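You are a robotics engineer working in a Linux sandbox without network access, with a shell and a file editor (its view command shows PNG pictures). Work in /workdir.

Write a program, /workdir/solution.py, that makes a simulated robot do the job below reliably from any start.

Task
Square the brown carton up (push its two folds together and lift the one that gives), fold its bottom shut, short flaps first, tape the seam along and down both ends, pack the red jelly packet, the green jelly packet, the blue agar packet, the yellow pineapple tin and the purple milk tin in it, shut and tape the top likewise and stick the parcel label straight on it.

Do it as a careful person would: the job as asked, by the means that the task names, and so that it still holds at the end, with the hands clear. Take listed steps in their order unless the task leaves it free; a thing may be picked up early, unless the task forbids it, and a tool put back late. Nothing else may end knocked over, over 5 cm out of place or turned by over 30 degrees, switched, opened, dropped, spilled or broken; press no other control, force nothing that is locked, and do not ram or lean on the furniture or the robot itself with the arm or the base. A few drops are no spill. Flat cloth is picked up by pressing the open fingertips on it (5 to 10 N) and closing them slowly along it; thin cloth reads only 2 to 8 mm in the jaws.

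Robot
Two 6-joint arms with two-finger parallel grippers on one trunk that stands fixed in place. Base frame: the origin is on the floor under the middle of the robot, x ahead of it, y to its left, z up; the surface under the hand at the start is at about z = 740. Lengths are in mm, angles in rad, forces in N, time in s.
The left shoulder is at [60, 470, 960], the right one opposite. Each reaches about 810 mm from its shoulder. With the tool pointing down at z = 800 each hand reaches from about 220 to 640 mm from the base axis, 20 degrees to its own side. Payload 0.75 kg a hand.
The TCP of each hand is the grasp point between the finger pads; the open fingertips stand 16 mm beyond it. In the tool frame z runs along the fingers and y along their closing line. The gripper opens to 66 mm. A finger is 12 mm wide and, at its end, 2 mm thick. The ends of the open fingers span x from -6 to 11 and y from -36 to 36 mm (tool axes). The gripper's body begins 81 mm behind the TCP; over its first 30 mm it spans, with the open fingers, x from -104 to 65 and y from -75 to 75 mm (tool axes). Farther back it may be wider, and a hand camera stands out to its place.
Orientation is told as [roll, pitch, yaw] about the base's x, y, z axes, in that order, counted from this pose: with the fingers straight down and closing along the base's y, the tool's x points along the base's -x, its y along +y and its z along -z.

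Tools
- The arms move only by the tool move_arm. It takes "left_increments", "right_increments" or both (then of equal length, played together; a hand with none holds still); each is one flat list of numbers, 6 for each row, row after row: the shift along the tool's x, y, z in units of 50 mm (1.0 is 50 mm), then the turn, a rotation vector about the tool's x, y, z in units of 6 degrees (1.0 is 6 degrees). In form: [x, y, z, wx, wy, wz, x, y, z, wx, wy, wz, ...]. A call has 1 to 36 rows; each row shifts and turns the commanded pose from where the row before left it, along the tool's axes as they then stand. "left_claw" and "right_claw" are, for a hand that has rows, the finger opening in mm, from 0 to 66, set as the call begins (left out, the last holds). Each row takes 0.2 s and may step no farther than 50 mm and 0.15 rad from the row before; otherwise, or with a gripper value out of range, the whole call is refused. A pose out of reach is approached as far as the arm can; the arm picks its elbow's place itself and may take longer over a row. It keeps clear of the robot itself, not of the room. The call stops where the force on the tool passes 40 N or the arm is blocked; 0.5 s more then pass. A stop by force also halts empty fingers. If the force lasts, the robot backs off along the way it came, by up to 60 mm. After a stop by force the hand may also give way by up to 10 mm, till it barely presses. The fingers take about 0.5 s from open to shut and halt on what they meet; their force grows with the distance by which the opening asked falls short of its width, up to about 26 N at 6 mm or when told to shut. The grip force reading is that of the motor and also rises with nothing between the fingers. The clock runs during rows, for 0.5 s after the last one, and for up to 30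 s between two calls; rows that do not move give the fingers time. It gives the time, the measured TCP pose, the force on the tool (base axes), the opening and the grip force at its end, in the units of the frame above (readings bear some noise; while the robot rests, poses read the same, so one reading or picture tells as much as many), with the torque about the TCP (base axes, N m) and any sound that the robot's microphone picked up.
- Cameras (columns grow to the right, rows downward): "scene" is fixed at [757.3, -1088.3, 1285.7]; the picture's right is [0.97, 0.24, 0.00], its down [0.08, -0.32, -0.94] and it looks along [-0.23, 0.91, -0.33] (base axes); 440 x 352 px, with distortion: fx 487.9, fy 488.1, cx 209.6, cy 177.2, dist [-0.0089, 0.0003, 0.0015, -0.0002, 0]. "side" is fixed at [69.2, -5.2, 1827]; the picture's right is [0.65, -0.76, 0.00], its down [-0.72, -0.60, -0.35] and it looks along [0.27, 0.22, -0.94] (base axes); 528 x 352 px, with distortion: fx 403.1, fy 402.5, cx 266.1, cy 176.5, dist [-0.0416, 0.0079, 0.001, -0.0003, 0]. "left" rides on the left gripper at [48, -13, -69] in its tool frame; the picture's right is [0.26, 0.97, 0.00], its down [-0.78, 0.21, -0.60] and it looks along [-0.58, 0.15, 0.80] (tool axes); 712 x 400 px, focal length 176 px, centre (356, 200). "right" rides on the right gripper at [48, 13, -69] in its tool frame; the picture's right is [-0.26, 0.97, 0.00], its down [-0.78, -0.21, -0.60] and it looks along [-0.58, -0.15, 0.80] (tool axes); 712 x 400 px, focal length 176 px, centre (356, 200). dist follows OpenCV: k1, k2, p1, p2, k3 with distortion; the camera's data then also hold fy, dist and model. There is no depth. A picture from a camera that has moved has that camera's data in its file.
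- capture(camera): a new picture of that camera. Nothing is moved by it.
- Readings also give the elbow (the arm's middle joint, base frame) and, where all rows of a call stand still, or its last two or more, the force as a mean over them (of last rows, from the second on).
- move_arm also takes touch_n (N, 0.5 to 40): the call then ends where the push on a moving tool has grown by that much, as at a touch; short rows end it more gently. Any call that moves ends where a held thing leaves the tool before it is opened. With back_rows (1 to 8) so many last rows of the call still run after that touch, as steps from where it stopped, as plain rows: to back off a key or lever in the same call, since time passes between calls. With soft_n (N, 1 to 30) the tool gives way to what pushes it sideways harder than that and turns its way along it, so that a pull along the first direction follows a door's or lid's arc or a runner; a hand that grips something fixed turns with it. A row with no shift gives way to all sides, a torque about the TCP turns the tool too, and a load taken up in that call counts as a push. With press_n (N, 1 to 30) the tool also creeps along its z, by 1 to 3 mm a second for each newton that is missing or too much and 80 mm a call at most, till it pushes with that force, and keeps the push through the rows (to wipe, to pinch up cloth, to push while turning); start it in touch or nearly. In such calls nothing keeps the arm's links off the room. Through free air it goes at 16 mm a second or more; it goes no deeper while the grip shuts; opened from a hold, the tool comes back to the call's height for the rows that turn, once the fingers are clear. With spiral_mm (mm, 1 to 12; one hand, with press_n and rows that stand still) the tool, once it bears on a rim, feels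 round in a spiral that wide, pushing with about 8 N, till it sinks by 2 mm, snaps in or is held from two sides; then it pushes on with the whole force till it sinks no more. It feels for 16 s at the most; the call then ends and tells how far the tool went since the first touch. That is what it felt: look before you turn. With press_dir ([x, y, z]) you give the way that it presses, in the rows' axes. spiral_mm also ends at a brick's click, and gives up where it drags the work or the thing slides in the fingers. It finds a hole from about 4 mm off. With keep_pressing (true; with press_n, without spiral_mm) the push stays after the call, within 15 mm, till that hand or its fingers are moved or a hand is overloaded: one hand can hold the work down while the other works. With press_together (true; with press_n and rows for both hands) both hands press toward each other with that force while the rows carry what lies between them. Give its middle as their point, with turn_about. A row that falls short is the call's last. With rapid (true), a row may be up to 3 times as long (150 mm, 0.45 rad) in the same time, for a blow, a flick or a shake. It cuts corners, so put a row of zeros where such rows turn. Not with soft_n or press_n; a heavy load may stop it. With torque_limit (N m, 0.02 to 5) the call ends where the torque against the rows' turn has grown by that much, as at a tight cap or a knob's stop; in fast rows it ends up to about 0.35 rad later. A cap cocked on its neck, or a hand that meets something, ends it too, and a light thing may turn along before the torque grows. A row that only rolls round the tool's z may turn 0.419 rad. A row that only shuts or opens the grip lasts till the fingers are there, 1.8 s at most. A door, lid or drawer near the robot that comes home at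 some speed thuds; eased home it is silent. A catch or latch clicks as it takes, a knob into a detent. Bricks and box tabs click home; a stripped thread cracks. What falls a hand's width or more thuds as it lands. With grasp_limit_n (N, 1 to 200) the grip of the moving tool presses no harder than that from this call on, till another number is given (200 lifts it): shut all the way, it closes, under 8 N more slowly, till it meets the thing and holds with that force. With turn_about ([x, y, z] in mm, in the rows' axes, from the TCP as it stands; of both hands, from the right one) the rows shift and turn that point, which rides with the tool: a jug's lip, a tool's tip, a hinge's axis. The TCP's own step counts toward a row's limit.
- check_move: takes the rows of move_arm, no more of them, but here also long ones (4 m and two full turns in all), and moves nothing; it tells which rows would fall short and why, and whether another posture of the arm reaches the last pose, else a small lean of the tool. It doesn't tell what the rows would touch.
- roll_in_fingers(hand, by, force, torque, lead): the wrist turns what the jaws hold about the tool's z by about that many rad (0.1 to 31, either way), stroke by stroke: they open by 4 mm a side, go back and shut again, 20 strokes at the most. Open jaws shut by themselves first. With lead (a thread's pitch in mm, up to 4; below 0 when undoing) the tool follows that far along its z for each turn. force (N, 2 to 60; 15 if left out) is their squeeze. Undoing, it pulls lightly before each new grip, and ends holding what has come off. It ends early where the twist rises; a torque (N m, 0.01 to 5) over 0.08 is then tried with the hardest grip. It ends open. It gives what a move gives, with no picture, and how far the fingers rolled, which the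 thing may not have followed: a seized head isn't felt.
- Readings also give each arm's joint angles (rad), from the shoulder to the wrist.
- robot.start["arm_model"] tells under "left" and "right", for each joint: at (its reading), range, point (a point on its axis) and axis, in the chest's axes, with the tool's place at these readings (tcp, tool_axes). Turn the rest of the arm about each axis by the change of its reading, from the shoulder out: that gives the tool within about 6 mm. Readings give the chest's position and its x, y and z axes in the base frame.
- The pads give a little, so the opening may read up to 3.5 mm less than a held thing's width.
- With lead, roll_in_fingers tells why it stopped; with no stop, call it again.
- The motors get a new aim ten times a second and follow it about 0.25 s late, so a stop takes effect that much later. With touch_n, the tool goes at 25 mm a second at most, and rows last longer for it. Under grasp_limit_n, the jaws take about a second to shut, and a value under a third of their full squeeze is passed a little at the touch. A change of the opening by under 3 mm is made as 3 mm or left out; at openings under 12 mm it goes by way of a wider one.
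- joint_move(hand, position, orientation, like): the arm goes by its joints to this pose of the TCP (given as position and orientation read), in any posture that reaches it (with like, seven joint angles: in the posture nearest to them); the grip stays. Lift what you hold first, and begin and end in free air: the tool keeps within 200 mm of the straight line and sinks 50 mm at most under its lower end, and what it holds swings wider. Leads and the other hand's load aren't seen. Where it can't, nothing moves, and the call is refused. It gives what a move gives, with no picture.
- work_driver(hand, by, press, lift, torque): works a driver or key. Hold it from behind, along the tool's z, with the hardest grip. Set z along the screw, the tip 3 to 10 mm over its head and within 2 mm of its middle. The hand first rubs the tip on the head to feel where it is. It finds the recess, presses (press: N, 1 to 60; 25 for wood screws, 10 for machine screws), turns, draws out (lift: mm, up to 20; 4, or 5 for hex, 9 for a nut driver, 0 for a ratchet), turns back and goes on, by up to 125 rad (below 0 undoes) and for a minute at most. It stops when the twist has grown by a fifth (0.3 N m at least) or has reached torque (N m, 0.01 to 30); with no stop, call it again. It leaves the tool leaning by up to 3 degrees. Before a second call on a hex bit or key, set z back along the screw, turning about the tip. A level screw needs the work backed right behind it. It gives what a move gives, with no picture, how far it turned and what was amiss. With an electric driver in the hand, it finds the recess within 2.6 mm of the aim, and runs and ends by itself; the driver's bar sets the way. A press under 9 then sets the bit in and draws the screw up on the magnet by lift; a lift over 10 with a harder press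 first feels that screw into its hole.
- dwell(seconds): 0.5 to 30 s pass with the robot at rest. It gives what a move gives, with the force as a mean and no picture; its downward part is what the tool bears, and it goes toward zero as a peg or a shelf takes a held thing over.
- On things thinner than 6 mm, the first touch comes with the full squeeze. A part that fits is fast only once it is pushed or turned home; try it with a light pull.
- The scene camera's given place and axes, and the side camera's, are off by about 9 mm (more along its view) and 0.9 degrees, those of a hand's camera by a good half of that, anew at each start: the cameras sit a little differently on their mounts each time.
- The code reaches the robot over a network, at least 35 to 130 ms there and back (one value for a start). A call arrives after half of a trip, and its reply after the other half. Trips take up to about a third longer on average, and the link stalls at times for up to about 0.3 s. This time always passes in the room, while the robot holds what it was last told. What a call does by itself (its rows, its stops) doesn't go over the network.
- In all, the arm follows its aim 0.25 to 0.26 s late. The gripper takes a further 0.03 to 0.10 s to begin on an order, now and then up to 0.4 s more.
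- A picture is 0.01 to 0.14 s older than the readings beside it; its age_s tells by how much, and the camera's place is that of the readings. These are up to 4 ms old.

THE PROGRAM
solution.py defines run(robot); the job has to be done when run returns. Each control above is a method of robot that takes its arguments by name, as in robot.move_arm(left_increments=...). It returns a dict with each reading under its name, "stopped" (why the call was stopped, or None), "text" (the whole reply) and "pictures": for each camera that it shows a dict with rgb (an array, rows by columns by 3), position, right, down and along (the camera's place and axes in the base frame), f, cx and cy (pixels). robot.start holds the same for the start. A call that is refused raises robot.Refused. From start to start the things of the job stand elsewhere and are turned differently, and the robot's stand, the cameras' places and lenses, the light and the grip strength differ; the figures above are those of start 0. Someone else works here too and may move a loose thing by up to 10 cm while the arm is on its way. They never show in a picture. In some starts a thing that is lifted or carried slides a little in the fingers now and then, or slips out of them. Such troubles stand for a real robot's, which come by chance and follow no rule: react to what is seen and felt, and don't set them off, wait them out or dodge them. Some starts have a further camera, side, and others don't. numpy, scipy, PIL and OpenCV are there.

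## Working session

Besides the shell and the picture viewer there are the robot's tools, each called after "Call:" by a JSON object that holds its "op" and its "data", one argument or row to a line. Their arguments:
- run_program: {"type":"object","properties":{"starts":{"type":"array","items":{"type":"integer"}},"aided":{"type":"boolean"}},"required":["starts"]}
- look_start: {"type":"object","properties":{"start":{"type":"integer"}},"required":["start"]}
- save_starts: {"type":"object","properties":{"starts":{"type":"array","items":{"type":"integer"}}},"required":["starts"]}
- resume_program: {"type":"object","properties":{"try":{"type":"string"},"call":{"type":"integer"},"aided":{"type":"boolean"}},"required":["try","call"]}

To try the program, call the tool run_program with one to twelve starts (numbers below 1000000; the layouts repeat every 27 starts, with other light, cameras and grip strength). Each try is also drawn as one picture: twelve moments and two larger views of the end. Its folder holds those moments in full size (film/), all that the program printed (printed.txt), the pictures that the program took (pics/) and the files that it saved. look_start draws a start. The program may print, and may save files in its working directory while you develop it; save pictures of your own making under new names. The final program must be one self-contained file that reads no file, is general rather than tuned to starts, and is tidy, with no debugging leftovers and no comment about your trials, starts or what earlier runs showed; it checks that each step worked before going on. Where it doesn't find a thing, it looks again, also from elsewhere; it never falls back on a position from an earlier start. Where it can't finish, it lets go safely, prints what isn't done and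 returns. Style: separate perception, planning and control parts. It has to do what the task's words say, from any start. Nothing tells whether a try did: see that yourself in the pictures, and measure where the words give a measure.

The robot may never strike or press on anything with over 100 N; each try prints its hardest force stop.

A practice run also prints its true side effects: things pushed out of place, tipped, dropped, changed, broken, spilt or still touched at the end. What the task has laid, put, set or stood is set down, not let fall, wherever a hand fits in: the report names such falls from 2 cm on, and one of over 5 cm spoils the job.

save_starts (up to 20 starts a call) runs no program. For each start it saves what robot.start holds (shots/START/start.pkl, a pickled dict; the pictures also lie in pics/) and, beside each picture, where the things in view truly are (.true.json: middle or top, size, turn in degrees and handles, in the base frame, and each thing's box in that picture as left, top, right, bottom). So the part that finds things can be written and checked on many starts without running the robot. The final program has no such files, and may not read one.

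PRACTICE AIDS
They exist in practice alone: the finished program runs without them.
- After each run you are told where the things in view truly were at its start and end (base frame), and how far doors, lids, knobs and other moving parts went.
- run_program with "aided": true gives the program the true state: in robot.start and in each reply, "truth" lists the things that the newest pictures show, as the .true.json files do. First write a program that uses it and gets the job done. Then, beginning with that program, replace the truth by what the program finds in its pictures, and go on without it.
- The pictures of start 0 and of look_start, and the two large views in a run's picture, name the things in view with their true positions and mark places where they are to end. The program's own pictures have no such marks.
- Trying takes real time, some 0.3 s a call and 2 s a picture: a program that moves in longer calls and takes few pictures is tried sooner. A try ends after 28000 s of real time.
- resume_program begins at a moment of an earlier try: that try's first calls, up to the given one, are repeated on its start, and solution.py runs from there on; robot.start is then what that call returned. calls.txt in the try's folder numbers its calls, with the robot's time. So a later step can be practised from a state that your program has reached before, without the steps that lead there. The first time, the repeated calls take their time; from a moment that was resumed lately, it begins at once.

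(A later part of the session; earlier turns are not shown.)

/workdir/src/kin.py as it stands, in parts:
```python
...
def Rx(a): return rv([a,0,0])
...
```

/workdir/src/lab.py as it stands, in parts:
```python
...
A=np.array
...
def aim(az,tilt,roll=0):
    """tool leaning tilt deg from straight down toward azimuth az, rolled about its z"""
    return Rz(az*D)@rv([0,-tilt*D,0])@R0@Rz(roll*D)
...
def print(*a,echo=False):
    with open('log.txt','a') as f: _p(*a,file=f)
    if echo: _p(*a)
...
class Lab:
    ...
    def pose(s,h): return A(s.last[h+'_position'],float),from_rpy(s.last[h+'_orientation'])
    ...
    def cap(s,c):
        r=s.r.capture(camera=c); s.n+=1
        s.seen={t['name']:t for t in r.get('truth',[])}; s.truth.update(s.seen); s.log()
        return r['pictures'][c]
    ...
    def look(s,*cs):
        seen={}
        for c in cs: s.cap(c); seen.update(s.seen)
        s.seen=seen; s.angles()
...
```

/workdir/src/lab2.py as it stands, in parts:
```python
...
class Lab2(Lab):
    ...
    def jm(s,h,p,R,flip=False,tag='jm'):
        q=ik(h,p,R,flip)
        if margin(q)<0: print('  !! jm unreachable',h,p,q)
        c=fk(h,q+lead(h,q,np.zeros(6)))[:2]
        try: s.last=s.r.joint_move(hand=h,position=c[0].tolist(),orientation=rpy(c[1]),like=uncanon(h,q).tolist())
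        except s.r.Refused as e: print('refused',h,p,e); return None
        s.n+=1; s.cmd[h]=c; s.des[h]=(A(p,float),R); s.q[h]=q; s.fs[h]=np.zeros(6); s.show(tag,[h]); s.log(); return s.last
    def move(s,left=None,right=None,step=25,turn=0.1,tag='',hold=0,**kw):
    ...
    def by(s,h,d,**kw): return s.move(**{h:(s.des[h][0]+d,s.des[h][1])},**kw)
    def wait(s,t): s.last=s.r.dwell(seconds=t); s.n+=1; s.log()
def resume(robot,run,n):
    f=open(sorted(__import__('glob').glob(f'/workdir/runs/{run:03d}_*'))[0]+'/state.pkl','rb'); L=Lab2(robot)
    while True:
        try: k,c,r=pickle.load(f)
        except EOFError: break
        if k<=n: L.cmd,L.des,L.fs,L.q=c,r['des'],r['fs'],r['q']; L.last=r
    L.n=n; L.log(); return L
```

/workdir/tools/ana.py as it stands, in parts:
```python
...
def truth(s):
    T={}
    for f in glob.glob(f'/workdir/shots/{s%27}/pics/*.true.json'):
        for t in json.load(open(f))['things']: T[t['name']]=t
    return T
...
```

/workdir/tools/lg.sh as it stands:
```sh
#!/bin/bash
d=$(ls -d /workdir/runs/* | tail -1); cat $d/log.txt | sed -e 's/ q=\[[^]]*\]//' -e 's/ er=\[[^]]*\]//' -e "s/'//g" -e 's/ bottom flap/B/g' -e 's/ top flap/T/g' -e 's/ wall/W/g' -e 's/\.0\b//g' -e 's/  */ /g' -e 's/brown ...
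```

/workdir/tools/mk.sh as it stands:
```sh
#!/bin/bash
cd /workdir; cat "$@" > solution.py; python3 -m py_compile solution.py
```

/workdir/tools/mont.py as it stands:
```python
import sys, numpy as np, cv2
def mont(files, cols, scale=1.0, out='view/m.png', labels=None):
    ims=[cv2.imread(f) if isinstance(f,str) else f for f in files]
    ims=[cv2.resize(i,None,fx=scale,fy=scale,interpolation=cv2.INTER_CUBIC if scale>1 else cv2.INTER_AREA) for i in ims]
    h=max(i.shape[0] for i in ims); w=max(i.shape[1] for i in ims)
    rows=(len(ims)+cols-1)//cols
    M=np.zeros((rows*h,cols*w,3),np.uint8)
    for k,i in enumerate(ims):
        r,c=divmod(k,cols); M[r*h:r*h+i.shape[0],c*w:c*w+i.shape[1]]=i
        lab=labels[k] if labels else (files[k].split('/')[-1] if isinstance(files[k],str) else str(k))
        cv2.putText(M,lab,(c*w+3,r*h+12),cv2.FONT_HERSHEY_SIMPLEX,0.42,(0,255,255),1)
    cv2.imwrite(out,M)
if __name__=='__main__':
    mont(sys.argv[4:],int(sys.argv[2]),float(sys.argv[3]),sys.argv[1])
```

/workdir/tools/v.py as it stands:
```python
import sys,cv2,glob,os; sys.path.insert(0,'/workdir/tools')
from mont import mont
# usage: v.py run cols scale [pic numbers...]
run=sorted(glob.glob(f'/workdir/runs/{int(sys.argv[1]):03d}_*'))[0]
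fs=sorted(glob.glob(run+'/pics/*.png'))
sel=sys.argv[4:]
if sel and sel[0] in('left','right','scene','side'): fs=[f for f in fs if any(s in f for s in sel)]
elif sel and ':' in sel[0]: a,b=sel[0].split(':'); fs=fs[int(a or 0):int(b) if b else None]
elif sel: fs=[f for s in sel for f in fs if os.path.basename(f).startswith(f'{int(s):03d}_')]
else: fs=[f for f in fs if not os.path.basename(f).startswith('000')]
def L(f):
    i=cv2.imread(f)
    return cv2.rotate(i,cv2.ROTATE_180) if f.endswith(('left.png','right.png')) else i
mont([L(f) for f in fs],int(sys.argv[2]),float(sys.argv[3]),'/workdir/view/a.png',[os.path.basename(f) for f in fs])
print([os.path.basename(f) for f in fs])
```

```bash
cd /workdir; tools/lg.sh; python3 tools/v.py 13 3 .7
```

```text
#13 r p=[ 459 -333 1058] e=[-1.2 -0.3 -4.4] F=[-11 -2 -7] g=22/26 
#14 r p=[ 460 -204 1030] e=[-0. -0.4 -7. ] F=[-12 -4 -7] g=22/26 
#15 jm l p=[437 30 906] e=[-2.8 0.4 6.1] F=[-8 8 0] g=66/0 
#16 l p=[439 16 802] e=[-0.9 1.2 -2.6] F=[-7 8 2] g=66/0 
#17 r p=[ 460 -203 994] e=[-0.3 0.1 -7.9] F=[4 2 0] g=22/26 
 gun [ 467. -147. 906.] 89 89 [739, 1072] in tool: c [-39.3 15.4 96.1] h [-9.9 -1.3 8.1] []
#19 r p=[ 462 -202 981] e=[1.5 1.1 2. ] F=[ 8 1 12] g=22/26 
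 gun [ 469. -137. 900.] 89 88 [735, 1065] in tool: c [-38.2 22.8 94.5] h [-9.6 -1.3 7.1] []
#21 r p=[ 460 -231 981] e=[-0.3 2.5 2. ] F=[12 4 2] g=22/26 
 gun [ 468. -166. 900.] 88 88 [735, 1065] in tool: c [-38.6 22.9 94.1] h [-9.3 -0.3 6.6] []
#23 r p=[ 460 -291 981] e=[-0. 2.2 1.9] F=[9 2 1] g=22/27 
 gun [ 468. -226. 900.] 88 88 [735, 1065] in tool: c [-38.4 23.5 94.1] h [-9.3 -0.3 7.6] []
#25 r p=[ 460 -335 1001] e=[-0.1 -1.4 -6.7] F=[ 3 1 -10] g=22/25 
 gun [ 465. -277. 913.] 93 91 [747, 1079] in tool: c [-37.5 17. 96.6] h [-9.6 -0.4 7.6] []
#27 r p=[ 460 -375 1022] e=[-0.2 -2. -5.4] F=[ 3 1 -9] g=22/26 
 gun [ 465. -317. 934.] 93 91 [769, 1100] in tool: c [-37.5 16.9 97.2] h [-9.8 -0. 8.1] []
#29 r p=[ 462 -268 1031] e=[ 1.1 -0.6 -4.9] F=[-9 -4 -7] g=22/26 
 gun [ 467. -253. 928.] -136 91 [773, 1082] in tool: c [-37.9 15.3 96.2] h [-10.3 -1.3 7.5] []
 !! ik right [ 460.5 -213.1 1006.7] [ 0.6 0.8 0.5 -0. 2.2 0.6]
 !! [right hand out of reach, approached as far as the arm can: row 9 (row 9: joint 5 at its end (1 is at the shoulder); short by 9 mm and 0.035 rad)]
#31 r p=[ 459 -215 995] e=[ -1.6 -55.8 18.2] F=[-5 -2 -4] g=22/26 
 gun [ 464. -227. 891.] -94 92 [726, 1057] in tool: c [-38.8 15.6 96.3] h [-9.9 -1.4 7. ] []
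 !! ik right [ 459.4 -209.8 995.8] [ 0.6 1. 0.3 -0.1 2.3 0.6]
 !! [right hand out of reach, approached as far as the arm can: row 1 (row 1: joint 5 at its end (1 is at the shoulder); short by 6 mm and 0.07 rad)]
#33 r p=[ 460 -216 995] e=[ -1. -16.2 -2. ] F=[-1 -1 -2] g=22/26 
 gun [ 465. -229. 892.] -93 91 [726, 1057] in tool: c [-38.3 14.8 95.6] h [-10.3 -2. 7. ] []
['016_scene.png', '023_left.png', '025_left.png', '028_left.png', '030_left.png', '033_left.png', '035_left.png', '038_left.png', '040_left.png', '042_left.png', '043_scene.png']
```

View /workdir/view/a.png

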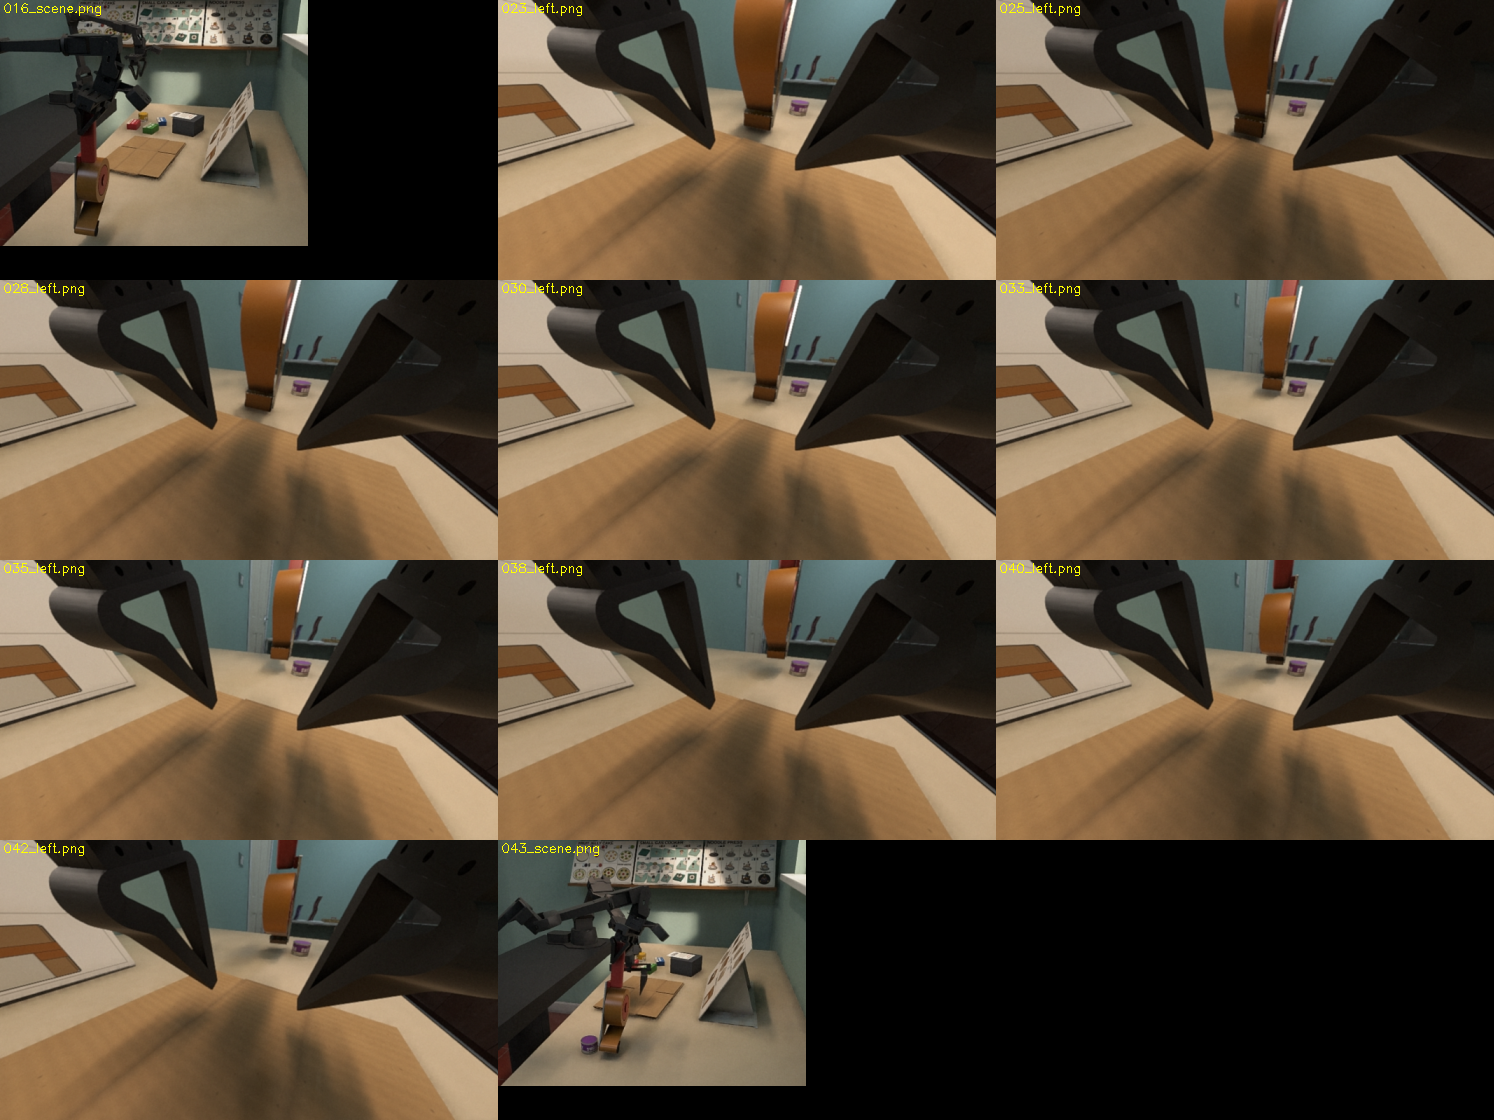

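```bash
cd /workdir; cat > exp/g3.py <<'E'
Z=A([0,0,1.]); X=A([1.,0,0]); Y=A([0,1.,0])
def gun(L):
    g=L.truth['red tape gun']; p,R=L.pose('right'); c=A(g['centre']); h=A(g['handles'][0])
    print('   gun',c,'in tool: c',R.T@(c-p),'h',R.T@(h-p),[t for n,t in L.seen.items() if 'tape' in n and 'gun' not in n],L.truth['brown carton back wall']['centre'])
def run(robot):
    L=resume(robot,12,12)
    ro=A([-82.6,-33,230])
    def at(y,z,lean):
        R=Rx(lean*D)@aim(0,-18); return (A([420,y,765+z])-R@ro,R)
    L.move(right=at(-280,70,20))
    L.move(right=at(70,50,30))
    L.jm('left',(480,200,900),aim(-100,30)); L.move(left=[((480,180,790),aim(-100,30)),((480,180,762),aim(-100,30))],step=12)
    def lk(): L.cap('left'); L.cap('side'); gun(L)
    L.move(right=at(70,15,30),hold=3)
    L.move(right=at(70,-10,30),step=5,hold=3); lk()
    L.move(right=at(40,-10,30),step=5,hold=3); lk()
    L.move(right=at(-30,-10,30),step=8,hold=3); lk()
    L.move(right=at(-70,20,25),step=8,hold=3); lk()
    L.move(right=at(-130,40,25),step=8,hold=3); lk()
    L.move(right=at(-200,40,10),step=8,hold=3); lk()
E
tools/mk.sh src/lab.py src/kin.py src/lab2.py exp/g3.py
```

```text
(no output)
```

Call:
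{"op": "resume_program", "data": {
  "try": "012_start0",
  "call": 12,
  "aided": true
}}

```text
start 0: the program ran to its end; ended at 47 s after 23 calls; force stops 0; side effects: pc carton left is still touched; pc gun is still touched; picture: runs/014_start0/film.png
truly, at the start (base frame, mm): red jelly packet middle [320.0, 434.0, 755.0], turned -92.0 degrees; brown carton inside top [425.0, 193.0, 818.0], turned -98.0 degrees; green jelly packet middle [415.0, 393.0, 755.0], turned -104.0 degrees; blue agar packet middle [442.0, 517.0, 752.0], turned -71.0 degrees; yellow pineapple tin middle [337.0, 554.0, 758.0], turned -89.0 degrees; purple milk tin middle [399.0, -297.0, 757.0], turned -102.0 degrees; parcel label middle [558.0, 443.0, 815.0], turned -109.0 degrees; brown carton back bottom flap middle [360.0, 51.0, 751.0], turned to 0.0 degrees (shut 90.0, open 0.0); brown carton right bottom flap middle [360.0, 21.0, 744.0], turned to -0.0 degrees (shut 90.0, open 0.0); brown carton back wall middle [443.0, 39.0, 751.0], turned to 178.0 degrees (shut 90.0, open 0.0); brown carton back top flap middle [526.0, 28.0, 751.0], turned to 0.0 degrees (shut 90.0, open 0.0); red tape gun middle [460.0, -165.0, 769.0], turned 10.0 degrees; brown carton front bottom flap middle [381.0, 200.0, 742.0], turned to 0.0 degrees (shut 90.0, open 0.0); brown carton left bottom flap middle [389.0, 229.0, 748.0], turned to 0.0 degrees (shut 90.0, open 0.0); brown carton left wall middle [468.0, 218.0, 748.0], turned to 2.0 degrees (shut 90.0, open 0.0); brown carton front top flap middle [547.0, 176.0, 742.0], turned to 0.0 degrees (shut 90.0, open 0.0)
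truly, at the end (base frame, mm): red jelly packet middle [320.0, 434.0, 755.0], turned -92.0 degrees; brown carton inside top [431.0, 188.0, 818.0], turned -98.0 degrees; green jelly packet middle [415.0, 393.0, 755.0], turned -104.0 degrees; blue agar packet middle [442.0, 517.0, 752.0], turned -71.0 degrees; yellow pineapple tin middle [337.0, 554.0, 758.0], turned -89.0 degrees; purple milk tin middle [399.0, -297.0, 757.0], turned -102.0 degrees; parcel label middle [558.0, 443.0, 815.0], turned -109.0 degrees; brown carton left wall middle [475.0, 212.0, 748.0], turned to 2.0 degrees (shut 90.0, open 0.0); brown carton front top flap middle [554.0, 170.0, 742.0], turned to 0.0 degrees (shut 90.0, open 0.0); brown carton left top flap middle [554.0, 200.0, 748.0], turned to 0.0 degrees (shut 90.0, open 0.0); brown carton front bottom flap middle [388.0, 194.0, 742.0], turned to 0.1 degrees (shut 90.0, open 0.0); brown carton left bottom flap middle [396.0, 223.0, 748.0], turned to 0.0 degrees (shut 90.0, open 0.0); red tape gun middle [422.0, -178.0, 946.0], turned 83.0 degrees; brown carton back wall middle [449.0, 34.0, 751.0], turned to 178.0 degrees (shut 90.0, open 0.0); brown carton back top flap middle [532.0, 21.0, 751.0], turned to 0.0 degrees (shut 90.0, open 0.0); brown carton back bottom flap middle [366.0, 46.0, 751.0], turned to 0.0 degrees (shut 90.0, open 0.0)
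truly, parts that move: brown carton back bottom flap turns from 90 (shut) to 0 (open) degrees: 0 at the start, 0 to 0 on the way, 0 at the end; brown carton right bottom flap turns from 90 (shut) to 0 (open) degrees: -0 at the start, -0 to -0 on the way, -0 at the end; brown carton back wall turns from 90 (shut) to 0 (open) degrees: 178 at the start, 178 to 178 on the way, 178 at the end; brown carton back top flap turns from 90 (shut) to 0 (open) degrees: 0 at the start, 0 to 0 on the way, 0 at the end; brown carton front bottom flap turns from 90 (shut) to 0 (open) degrees: 0 at the start, 0 to 0.1 on the way, 0.1 at the end; brown carton left bottom flap turns from 90 (shut) to 0 (open) degrees: 0 at the start, 0 to 0 on the way, 0 at the end; brown carton left wall turns from 90 (shut) to 0 (open) degrees: 2 at the start, 2 to 2 on the way, 2 at the end; brown carton front top flap turns from 90 (shut) to 0 (open) degrees: 0 at the start, 0 to 0 on the way, 0 at the end
```

```bash
cd /workdir; tools/lg.sh; python3 tools/v.py 14 3 .7 5:
```

```text
#13 r p=[ 413 -334 1071] e=[ 0.3 -1.8 -4.7] F=[12 2 0] g=22/26 
#14 r p=[ 412 -24 1036] e=[-0.6 -0.3 -7.2] F=[-13 -10 -9] g=22/26 
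#15 jm l p=[478 202 904] e=[-2.3 1.9 3.7] F=[-8 4 0] g=66/0 
#16 l p=[483 177 774] e=[ 2.8 -3.1 12.5] F=[-11 8 19] g=66/0 
#17 r p=[413 -25 999] e=[ 0.3 -1. -9.1] F=[16 14 -1] g=22/27 
#18 r p=[412 -23 994] e=[-0.5 0.7 10.6] F=[12 8 7] g=22/26 
 gun [420. 43. 912.] in tool: c [-39. 14.2 96.6] h [-9.7 -1.7 7.7] [] [448, 35, 751]
#21 r p=[410 -50 991] e=[-2.4 4. 8.3] F=[11 9 5] g=22/26 
 gun [419. 19. 911.] in tool: c [-40.4 16.4 96.6] h [-9.8 -2.4 8.1] [] [448, 34, 751]
#24 r p=[ 412 -120 989] e=[-0.3 3.9 6.4] F=[9 6 3] g=22/26 
 gun [420. -50. 911.] in tool: c [-39.1 18.4 95.9] h [-9.5 -1.9 7.4] [] [448, 34, 751]
#27 r p=[ 413 -144 1012] e=[ 0.5 -1. -8.5] F=[ 2 2 -9] g=22/26 
 gun [421. -89. 923.] in tool: c [-39.9 14.9 95.9] h [-10.1 -2.2 8.1] [] [448, 34, 751]
#30 r p=[ 413 -204 1033] e=[ 0.9 -1.1 -7.1] F=[11 6 -4] g=22/26 
 gun [ 421. -148. 944.] in tool: c [-40. 15.3 96.8] h [-9.5 -1.8 7.7] [] [449, 34, 751]
#33 r p=[ 414 -210 1046] e=[ 1. -0.3 -5.3] F=[-8 -3 -8] g=22/26 
 gun [ 422. -178. 946.] in tool: c [-40.7 15.7 95.9] h [-10.3 -1.3 7. ] [] [449, 34, 751]
['033_left.png', '034_side.png', '036_left.png', '037_side.png', '040_left.png', '041_side.png', '043_left.png', '044_side.png']
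```

View /workdir/view/a.png

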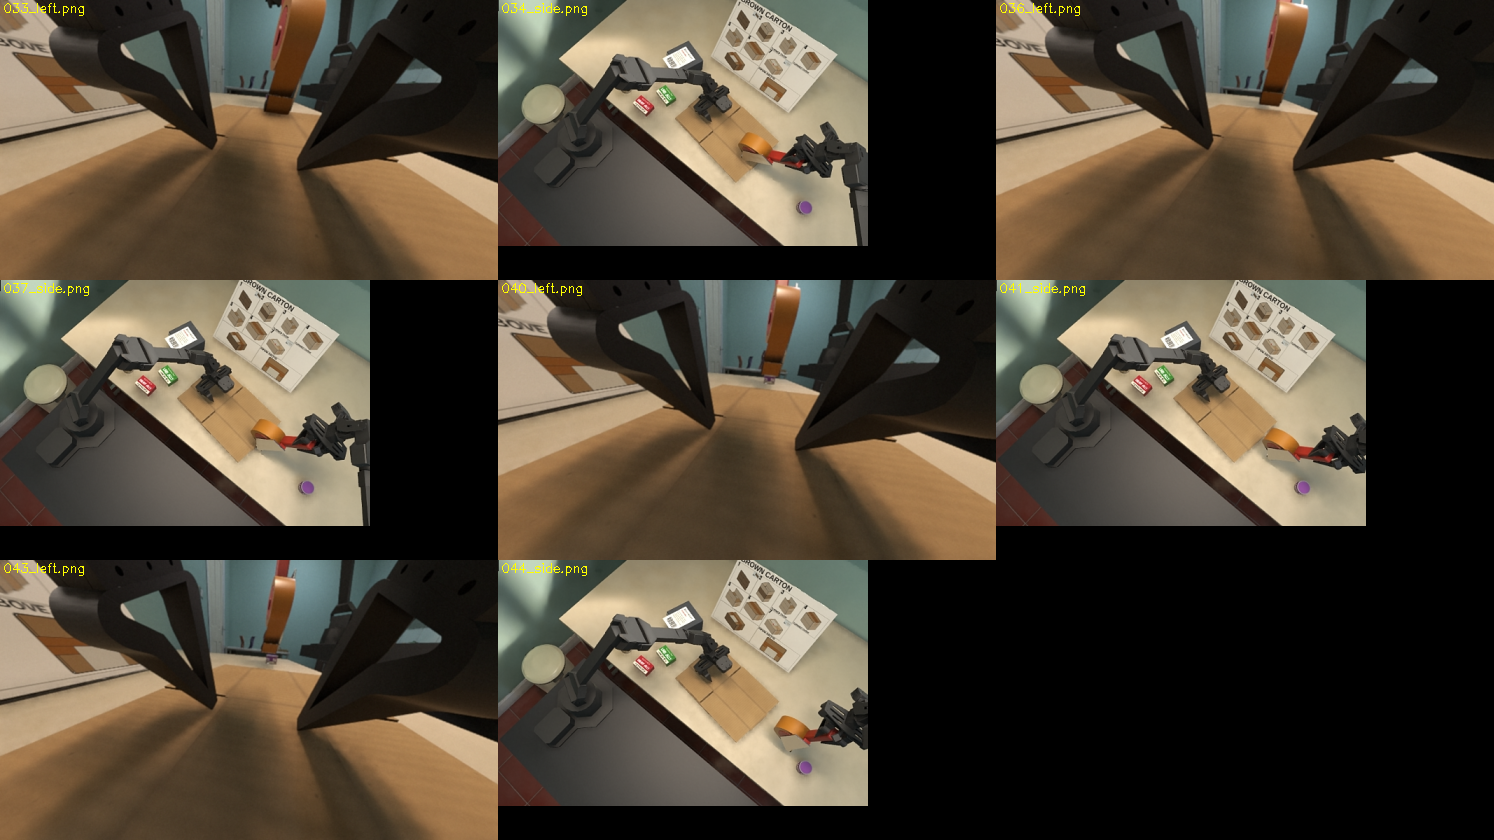

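```bash
cd /workdir; python3 - <<'E'
import cv2,sys,numpy as np
sys.path.insert(0,'tools')
from mont import mont
def L(f,c,w=60,h=50,s=4):
    i=cv2.rotate(cv2.imread(f),cv2.ROTATE_180); i=i[max(0,c[1]-h):c[1]+h,c[0]-w:c[0]+w]
    i=(255*(i/255.)**.6).astype(np.uint8)
    return cv2.resize(i,None,fx=s,fy=s,interpolation=cv2.INTER_CUBIC)
d='runs/004_start0/pics/'
mont([L(d+'026_right.png',(370,200)),L(d+'029_right.png',(365,240)),L(d+'031_right.png',(370,255)),L(d+'035_right.png',(335,225)),L('runs/013_start0/pics/025_left.png',(362,165)),L('runs/014_start0/pics/025_left.png',(385,130)) if __import__('os').path.exists('runs/014_start0/pics/025_left.png') else L('runs/014_start0/pics/033_left.png',(400,140))],3,1,'view/a.png',list('abcdef'))
E
ls runs/014_start0/pics/*.png
```

```text
runs/014_start0/pics/017_scene.png
runs/014_start0/pics/026_left.png
runs/014_start0/pics/027_side.png
runs/014_start0/pics/029_left.png
runs/014_start0/pics/030_side.png
runs/014_start0/pics/033_left.png
runs/014_start0/pics/034_side.png
runs/014_start0/pics/036_left.png
runs/014_start0/pics/037_side.png
runs/014_start0/pics/040_left.png
runs/014_start0/pics/041_side.png
runs/014_start0/pics/043_left.png
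runs/014_start0/pics/044_side.png
```

View /workdir/view/a.png

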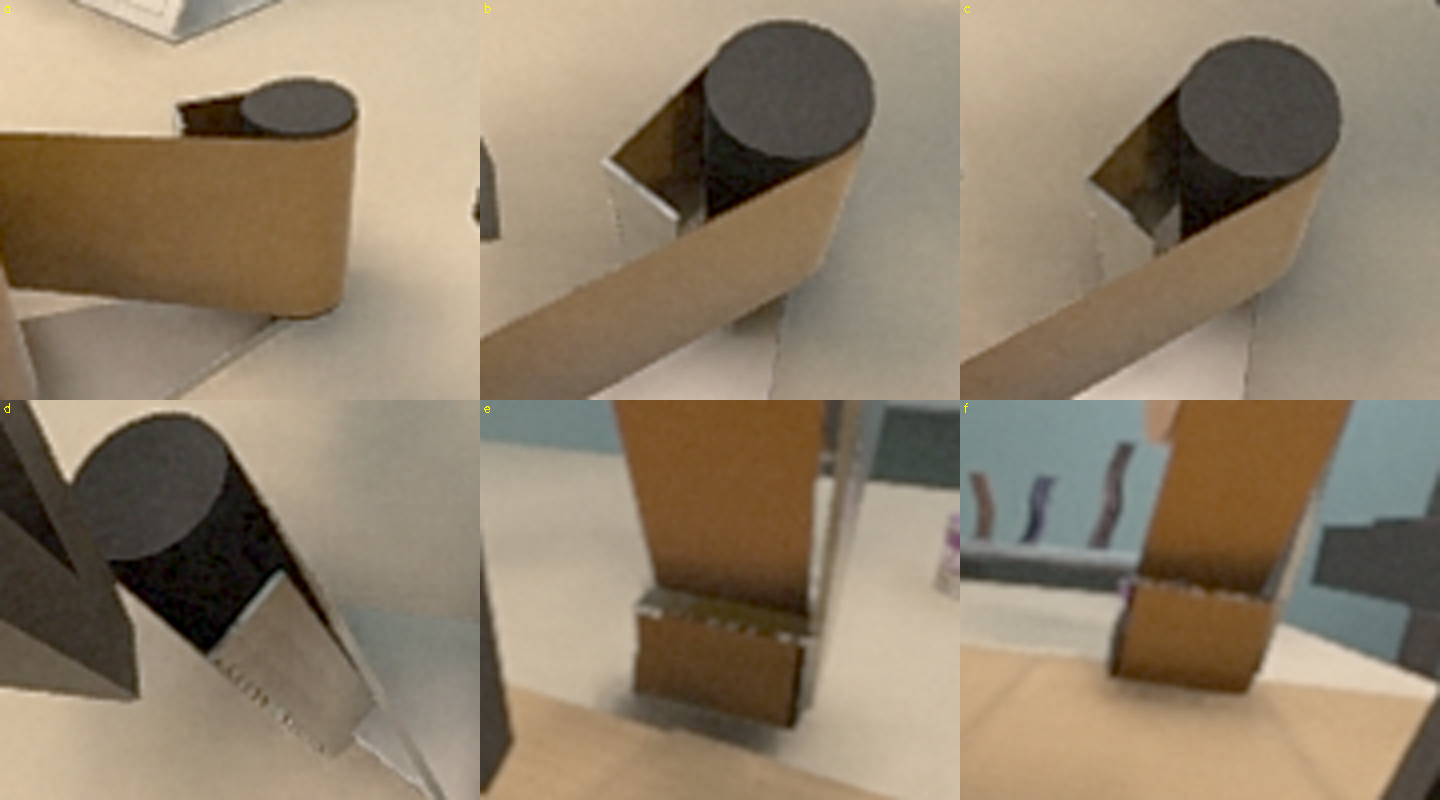

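```bash
cd /workdir; cat runs/009_start7/log.txt | sed -e 's/ q=\[[^]]*\]//' -e 's/ er=\[[^]]*\]//' -e "s/'//g" -e 's/ bottom flap/B/g' -e 's/ top flap/T/g' -e 's/ wall/W/g' -e 's/\.0\b//g' -e 's/  */ /g' -e 's/brown carton/C/g' -e 's/[a-z]*[BT]: -\?0\(\.[0-9]\)\?\(, \|}\)//g' | cut -c1-150; ls runs/009_start7/pics/*scene.png; python3 - <<'E'
import cv2,sys,glob,numpy as np
sys.path.insert(0,'tools')
from mont import mont
fs=sorted(glob.glob('runs/009_start7/pics/*scene.png'))[-9:]
mont([cv2.imread(f) for f in fs],3,1.1,'view/a.png',[f[-13:] for f in fs])
E
```

```text
#6 l p=[454 103 758] e=[ 2.4 5.2 -1.2] F=[-10 10 4] g=56/0 
#6 r p=[ 415 -268 760] e=[ 1. -5.1 -1.3] F=[-7 -7 3] g=56/0 
#7 l p=[456 103 758] e=[ 4.6 8.2 -1.4] F=[-9 11 3] g=56/0 
#7 r p=[ 416 -267 760] e=[ 2.1 -7.7 -1.3] F=[-7 -8 4] g=56/0 
#8 l p=[458 103 758] e=[ 7.2 11.7 -1.4] F=[-9 13 5] g=56/0 
#8 r p=[ 418 -267 760] e=[ 3.3 -10.4 -1.1] F=[-8 -9 4] g=56/0 
 {backW: 178, leftW: 2, rightW: 2} [(C, [445, -7, 742], -95, 0), (red tape gun, [460, -365, 769], 10, 0)]
#11 th6 l p=[460 104 758] e=[ 8.5 12.4 -1.5] F=[-8 13 4] g=56/0 
#11 th6 r p=[ 419 -266 773] e=[ 3.9 -11.6 -1.5] F=[ 6 -2 -6] g=56/0 
 {backW: 178, leftW: 2, rightW: 2} [(C, [446, -6, 746], -95, 2), (red tape gun, [460, -365, 769], 10, 0)]
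#13 th12 l p=[460 105 758] e=[ 9. 13.2 -1.4] F=[-7 12 5] g=56/0 
#13 th12 r p=[ 420 -265 788] e=[ 4.8 -13.3 -2.3] F=[ 7 -4 -4] g=56/0 
 {backW: 178, leftW: 2, rightW: 2} [(C, [447, -5, 750], -95, 5), (red tape gun, [460, -365, 769], 10, 0)]
#15 th20 l p=[461 106 757] e=[10.3 14.4 -1.6] F=[-6 12 5] g=56/1 
#15 th20 r p=[ 422 -261 809] e=[ 6.5 -15.6 -1.3] F=[ 7 -5 -3] g=56/0 
 {backW: 178, leftW: 2, rightW: 2} [(C, [448, -3, 756], -95, 8), (red tape gun, [460, -365, 769], 10, 0)]
#17 th35 l p=[468 114 758] e=[17. 22.9 -0.6] F=[ 7 5 -5] g=56/0 
#17 th35 r p=[ 425 -250 842] e=[ 7.9 -22.4 -3.1] F=[ 1 -10 -3] g=56/0 
 {backW: 178, leftW: 2, rightW: 2} [(C, [455, 4, 769], -96, 13)]
#19 th50 l p=[479 127 757] e=[27.8 35.8 -2.1] F=[ 2 15 9] g=56/0 
#19 th50 r p=[ 438 -233 876] e=[ 17.5 -31.2 1.8] F=[ -3 -19 3] g=56/0 
 {backW: 177.9, leftW: 2, rightW: 2} [(C, [466, 15, 781], -96, 19)]
#21 th70 l p=[463 118 756] e=[10.3 13.4 -2.5] F=[ 8 -1 -9] g=56/0 
#21 th70 r p=[ 432 -178 890] e=[ 8.1 -7.9 3.2] F=[-4 -6 4] g=56/1 
 {backW: 112.5, frontT: 1.3, leftW: 67.5, rightW: 67.5} [(C, [450, 1, 745], -95, 2)]
#23 th90 l p=[454 109 758] e=[ 2.1 4.4 -1.2] F=[ 8 -4 -9] g=56/0 
#23 th90 r p=[ 431 -126 895] e=[ 2.7 -3.1 0. ] F=[-6 -5 1] g=56/0 
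 {backW: 141.9, leftW: 38.1, rightW: 38.1} [(C, [444, 1, 796], -95, 27)]
#25 th105 l p=[457 112 758] e=[ 4.8 7.8 -0.8] F=[ 6 0 -7] g=56/0 
#25 th105 r p=[440 -93 891] e=[ 7.4 -6.2 1.1] F=[-5 -8 3] g=56/0 
 {backW: 149.7, leftW: 30.3, rightW: 30.3} [(C, [448, 12, 809], -94, 35)]
#27 r p=[ 422 -193 900] e=[ 0.9 -0.7 0.1] F=[ 8 4 -4] g=56/0 
 {backW: 149.3, leftW: 30.7, rightW: 30.7} [(C, [442, -3, 777], -95, 20)]
 {backW: 149.3, leftW: 30.7, rightW: 30.7} [(C, [441, -2, 776], -95, 19)]
runs/009_start7/pics/014_scene.png
runs/009_start7/pics/016_scene.png
runs/009_start7/pics/018_scene.png
runs/009_start7/pics/020_scene.png
runs/009_start7/pics/022_scene.png
runs/009_start7/pics/024_scene.png
runs/009_start7/pics/026_scene.png
runs/009_start7/pics/028_scene.png
runs/009_start7/pics/031_scene.png
runs/009_start7/pics/035_scene.png
```

View /workdir/view/a.png

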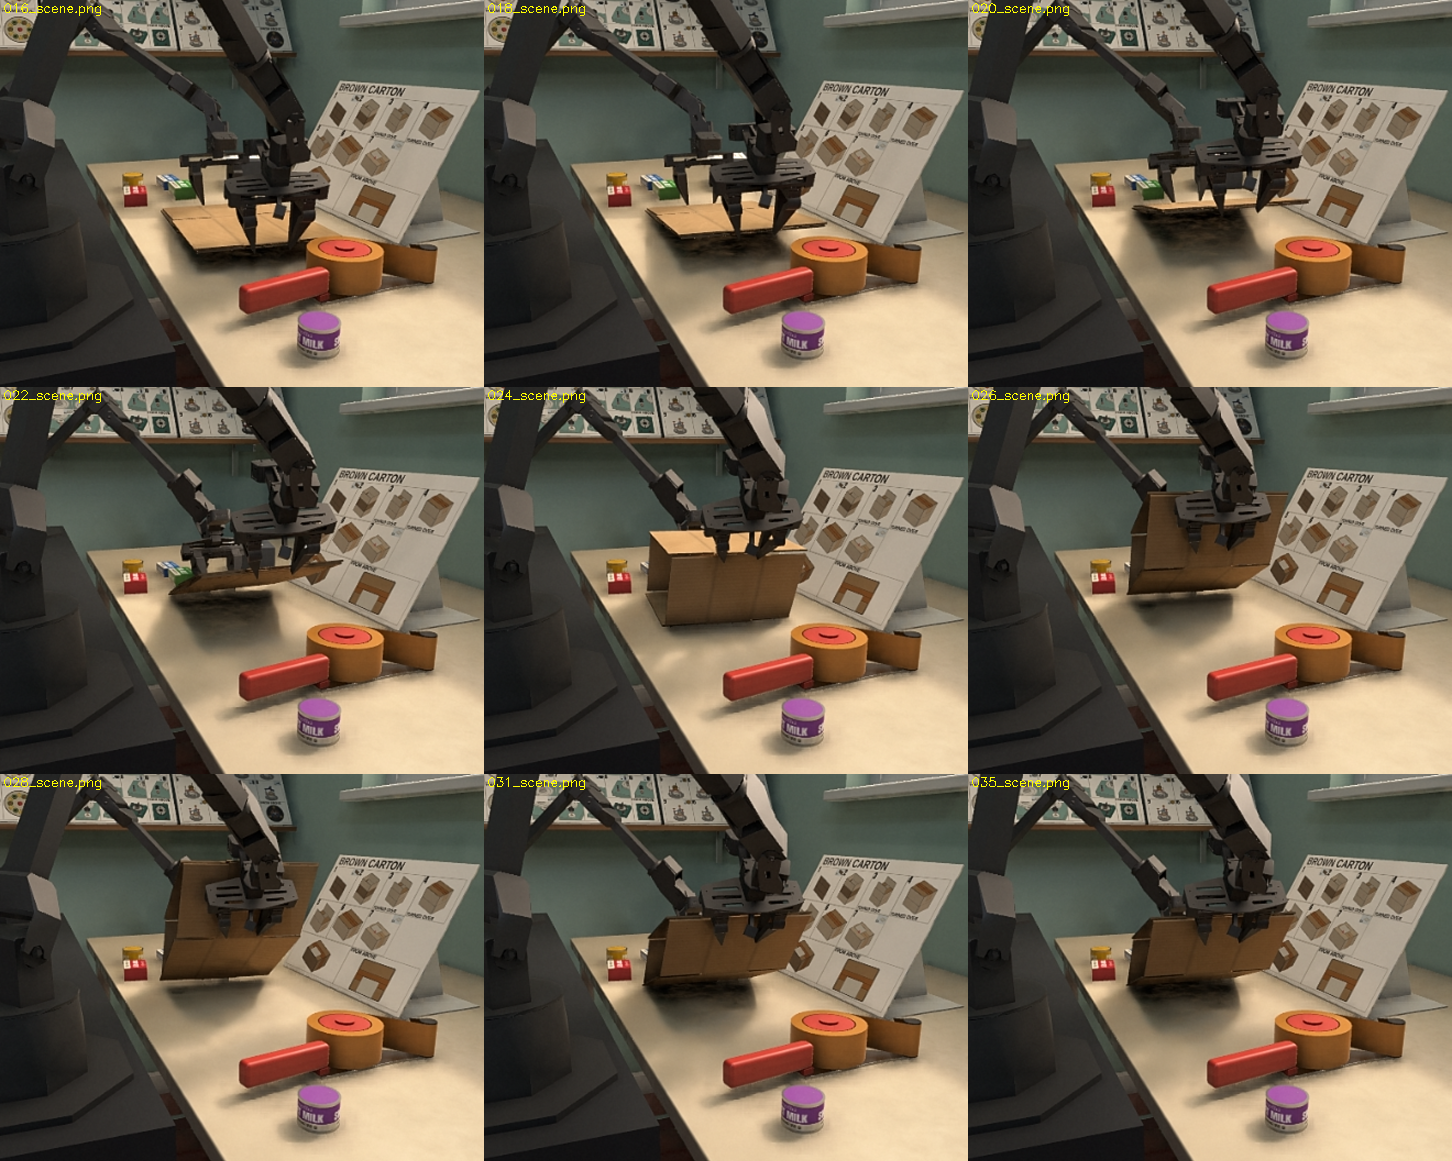

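```bash
cd /workdir; cat > exp/e4.py <<'E'
def run(robot):
    L=resume(robot,9,21)
    yaw=-96.; O=A([440,-13,740.]); U=A([np.cos(yaw*D),np.sin(yaw*D),0]); W=A([0,0,1.]); V=np.cross(W,U)
    P=lambda u,v,w: O+u*U+v*V+w*W
    p,R=L.des['right']; tip=p+R@A([-5,0,14])
    def at(tip,tilt): R=aim(yaw+180,tilt); return (tip-R@A([-5,0,14]),R)
    L.move(right=[at(tip,t) for t in (30,15,0)],turn=.06); L.look('scene')
    for th in (80,90,96):
        t=th*D
        L.move(right=at(P(105+135*np.cos(t)-8,0,135*np.sin(t)),0),step=6); L.look('scene')
    L.wait(10); L.look('scene')
    for th in (80,65,45):
        t=th*D
        L.move(right=at(P(105+135*np.cos(t)+8,0,135*np.sin(t)),0),step=6); L.look('scene')
    L.by('right',U*40); L.look('scene')
    L.wait(10); L.look('scene')
E
tools/mk.sh src/lab.py src/kin.py src/lab2.py exp/e4.py
```

```text
(no output)
```

Call:
{"op": "resume_program", "data": {
  "try": "009_start7",
  "call": 21,
  "aided": true
}}

```text
start 7: the program ran to its end; ended at 59 s after 20 calls; force stops 0; side effects: none; picture: runs/015_start7/film.png
truly, at the start (base frame, mm): brown carton middle [440.0, -13.0, 742.0], turned -96.0 degrees; red jelly packet middle [299.0, 198.0, 755.0], turned -99.0 degrees; brown carton inside top [401.0, -9.0, 818.0], turned -96.0 degrees; green jelly packet middle [414.0, 221.0, 755.0], turned -92.0 degrees; blue agar packet middle [407.0, 323.0, 752.0], turned -88.0 degrees; yellow pineapple tin middle [320.0, 332.0, 758.0], turned -97.0 degrees; purple milk tin middle [369.0, -496.0, 757.0], turned -90.0 degrees; parcel label middle [583.0, 287.0, 815.0], turned -105.0 degrees; brown carton back bottom flap middle [341.0, -153.0, 751.0], turned to 0.0 degrees (shut 90.0, open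 0.0); brown carton front bottom flap middle [357.0, -4.0, 742.0], turned to 0.0 degrees (shut 90.0, open 0.0); brown carton left bottom flap middle [364.0, 26.0, 748.0], turned to 0.0 degrees (shut 90.0, open 0.0); brown carton back wall middle [425.0, -162.0, 751.0], turned to 178.0 degrees (shut 90.0, open 0.0); brown carton right bottom flap middle [342.0, -183.0, 744.0], turned to -0.0 degrees (shut 90.0, open 0.0); brown carton left wall middle [444.0, 17.0, 748.0], turned to 2.0 degrees (shut 90.0, open 0.0); brown carton right wall middle [421.0, -192.0, 744.0], turned to 2.0 degrees (shut 90.0, open 0.0); brown carton back top flap middle [508.0, -171.0, 751.0], turned to 0.0 degrees (shut 90.0, open 0.0)
truly, at the end (base frame, mm): brown carton middle [442.0, -11.0, 742.0], turned -95.0 degrees; red jelly packet middle [299.0, 198.0, 755.0], turned -99.0 degrees; brown carton inside top [403.0, -8.0, 818.0], turned -95.0 degrees; green jelly packet middle [414.0, 221.0, 755.0], turned -92.0 degrees; blue agar packet middle [407.0, 323.0, 752.0], turned -88.0 degrees; yellow pineapple tin middle [320.0, 332.0, 758.0], turned -97.0 degrees; purple milk tin middle [369.0, -496.0, 757.0], turned -90.0 degrees; parcel label middle [583.0, 287.0, 815.0], turned -105.0 degrees; brown carton left wall middle [446.0, 39.0, 795.0], turned to 41.9 degrees (shut 90.0, open 0.0); brown carton left top flap middle [526.0, 32.0, 795.0], turned to 0.0 degrees (shut 90.0, open 0.0); brown carton right wall middle [428.0, -173.0, 792.0], turned to 41.9 degrees (shut 90.0, open 0.0); brown carton left bottom flap middle [367.0, 46.0, 795.0], turned to 0.0 degrees (shut 90.0, open 0.0); brown carton right bottom flap middle [349.0, -166.0, 792.0], turned to -0.0 degrees (shut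 90.0, open 0.0); brown carton right top flap middle [508.0, -179.0, 792.0], turned to -0.0 degrees (shut 90.0, open 0.0); red tape gun middle [460.0, -365.0, 769.0], turned 10.0 degrees; brown carton back wall middle [433.0, -122.0, 846.0], turned to 138.1 degrees (shut 90.0, open 0.0)
truly, parts that move: brown carton back bottom flap turns from 90 (shut) to 0 (open) degrees: 0 at the start, 0 to 0 on the way, 0 at the end; brown carton front bottom flap turns from 90 (shut) to 0 (open) degrees: 0 at the start, 0 to 0 on the way, 0 at the end; brown carton left bottom flap turns from 90 (shut) to 0 (open) degrees: 0 at the start, 0 to 0 on the way, 0 at the end; brown carton back wall turns from 90 (shut) to 0 (open) degrees: 178 at the start, 88.4 to 178 on the way, 138.1 at the end; brown carton right bottom flap turns from 90 (shut) to 0 (open) degrees: -0 at the start, -0 to -0 on the way, -0 at the end; brown carton left wall turns from 90 (shut) to 0 (open) degrees: 2 at the start, 2 to 91.6 on the way, 41.9 at the end; brown carton right wall turns from 90 (shut) to 0 (open) degrees: 2 at the start, 2 to 91.6 on the way, 41.9 at the end; brown carton back top flap turns from 90 (shut) to 0 (open) degrees: 0 at the start, 0 to 0 on the way, 0 at the end
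```

```bash
cd /workdir; tools/lg.sh; cat > tools/vs.py <<'E'
import cv2,sys,glob,numpy as np
sys.path.insert(0,'/workdir/tools')
from mont import mont
# usage: vs.py run cam last cols scale [x0 y0 x1 y1]
a=sys.argv; d=sorted(glob.glob(f'/workdir/runs/{int(a[1]):03d}_*'))[0]
fs=sorted(glob.glob(f'{d}/pics/*{a[2]}.png'))[-int(a[3]):]
c=[int(x) for x in a[6:10]] or [0,0,999,999]
mont([cv2.imread(f)[c[1]:c[3],c[0]:c[2]] for f in fs],int(a[4]),float(a[5]),'/workdir/view/a.png',[f.split('/')[-1][:3] for f in fs])
E
python3 tools/vs.py 15 scene 10 5 1 100 20 380 260
```

```text
#22 r p=[ 427 -165 894] e=[ 2.8 -3.5 0.2] F=[-7 -7 0] g=56/0 
 {frontT: 1.3, rightW: 72.2} [(C, [443, -8, 758], -95, 6)]
#24 r p=[ 430 -141 887] e=[ 2.8 -3.3 0.4] F=[-7 -8 1] g=56/0 
 {frontT: 1.3, rightW: 85.1} [(C, [443, -8, 753], -95, 3)]
#26 r p=[ 436 -123 889] e=[ 6.5 -8.9 -0.2] F=[ -8 -11 0] g=56/0 
 {frontT: 1.3, rightW: 90.3} [(C, [447, -3, 754], -95, 3)]
#28 r p=[ 443 -117 887] e=[ 11.8 -16.2 -1.4] F=[-10 -15 0] g=56/0 
 {frontT: 1.3, rightW: 91} [(C, [454, 3, 753], -95, 2)]
 {frontT: 1.2, rightW: 91.6} [(C, [454, 4, 754], -95, 2)]
#32 r p=[ 427 -155 888] e=[ 1.9 -1.3 0.6] F=[ 8 7 -1] g=56/0 
 {frontT: 1.2, rightW: 80.6} [(C, [443, -10, 755], -95, 2)]
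#34 r p=[ 423 -188 876] e=[ 1.5 -0.9 0. ] F=[ 9 6 -2] g=56/0 
 {rightW: 69} [(C, [443, -10, 747], -95, 3)]
#36 r p=[ 420 -227 850] e=[ 1.8 -1.6 0.5] F=[ 8 6 -2] g=56/0 
 {rightW: 51.2} [(C, [443, -10, 747], -95, 3)]
#38 r p=[ 416 -267 850] e=[ 2.3 -1.5 0.8] F=[ 8 4 -2] g=56/0 
 {rightW: 41.9} [(C, [442, -11, 742], -95, 0), (G, [460, -365, 769], 10, 0)]
 {rightW: 41.9} [(C, [442, -11, 742], -95, 0), (G, [460, -365, 769], 10, 0)]
```

View /workdir/view/a.png

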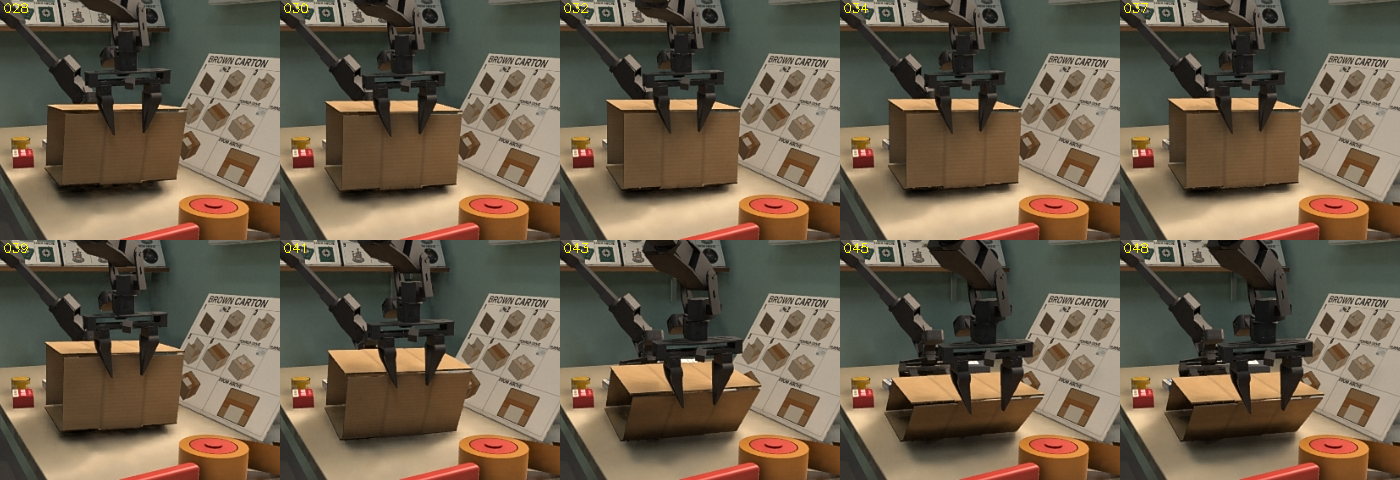

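```bash
cd /workdir; cat > exp/e5.py <<'E'
def run(robot):
    L=resume(robot,15,26)
    yaw=-96.; O=A([440,-13,740.]); U=A([np.cos(yaw*D),np.sin(yaw*D),0]); W=A([0,0,1.]); V=np.cross(W,U)
    P=lambda u,v,w: O+u*U+v*V+w*W
    def at(tip,tilt): R=aim(yaw+180,tilt); return (tip-R@A([-5,0,14]),R)
    L.move(right=at(P(100,0,120),10),step=4); L.look('scene')
    L.by('left',-U*15,step=4); L.look('scene')
    L.move(right=at(P(85,0,117),10),left=(P(-150,0,40),aim(yaw,45)),step=4); L.look('scene')
    L.move(left=(P(-200,0,160),aim(yaw,45))); L.look('scene')
    for th,r in ((115,116),(130,114),(150,112),(165,112),(175,112)):
        t=th*D
        L.move(right=at(P(103+r*np.cos(t),0,r*np.sin(t)+3),15),step=8); L.look('scene')
    for th,r in ((150,118),(120,122),(90,130),(60,140)):
        t=th*D
        L.move(right=at(P(103+r*np.cos(t),0,r*np.sin(t)+8),15),step=10); L.look('scene')
E
tools/mk.sh src/lab.py src/kin.py src/lab2.py exp/e5.py
```

```text
(no output)
```

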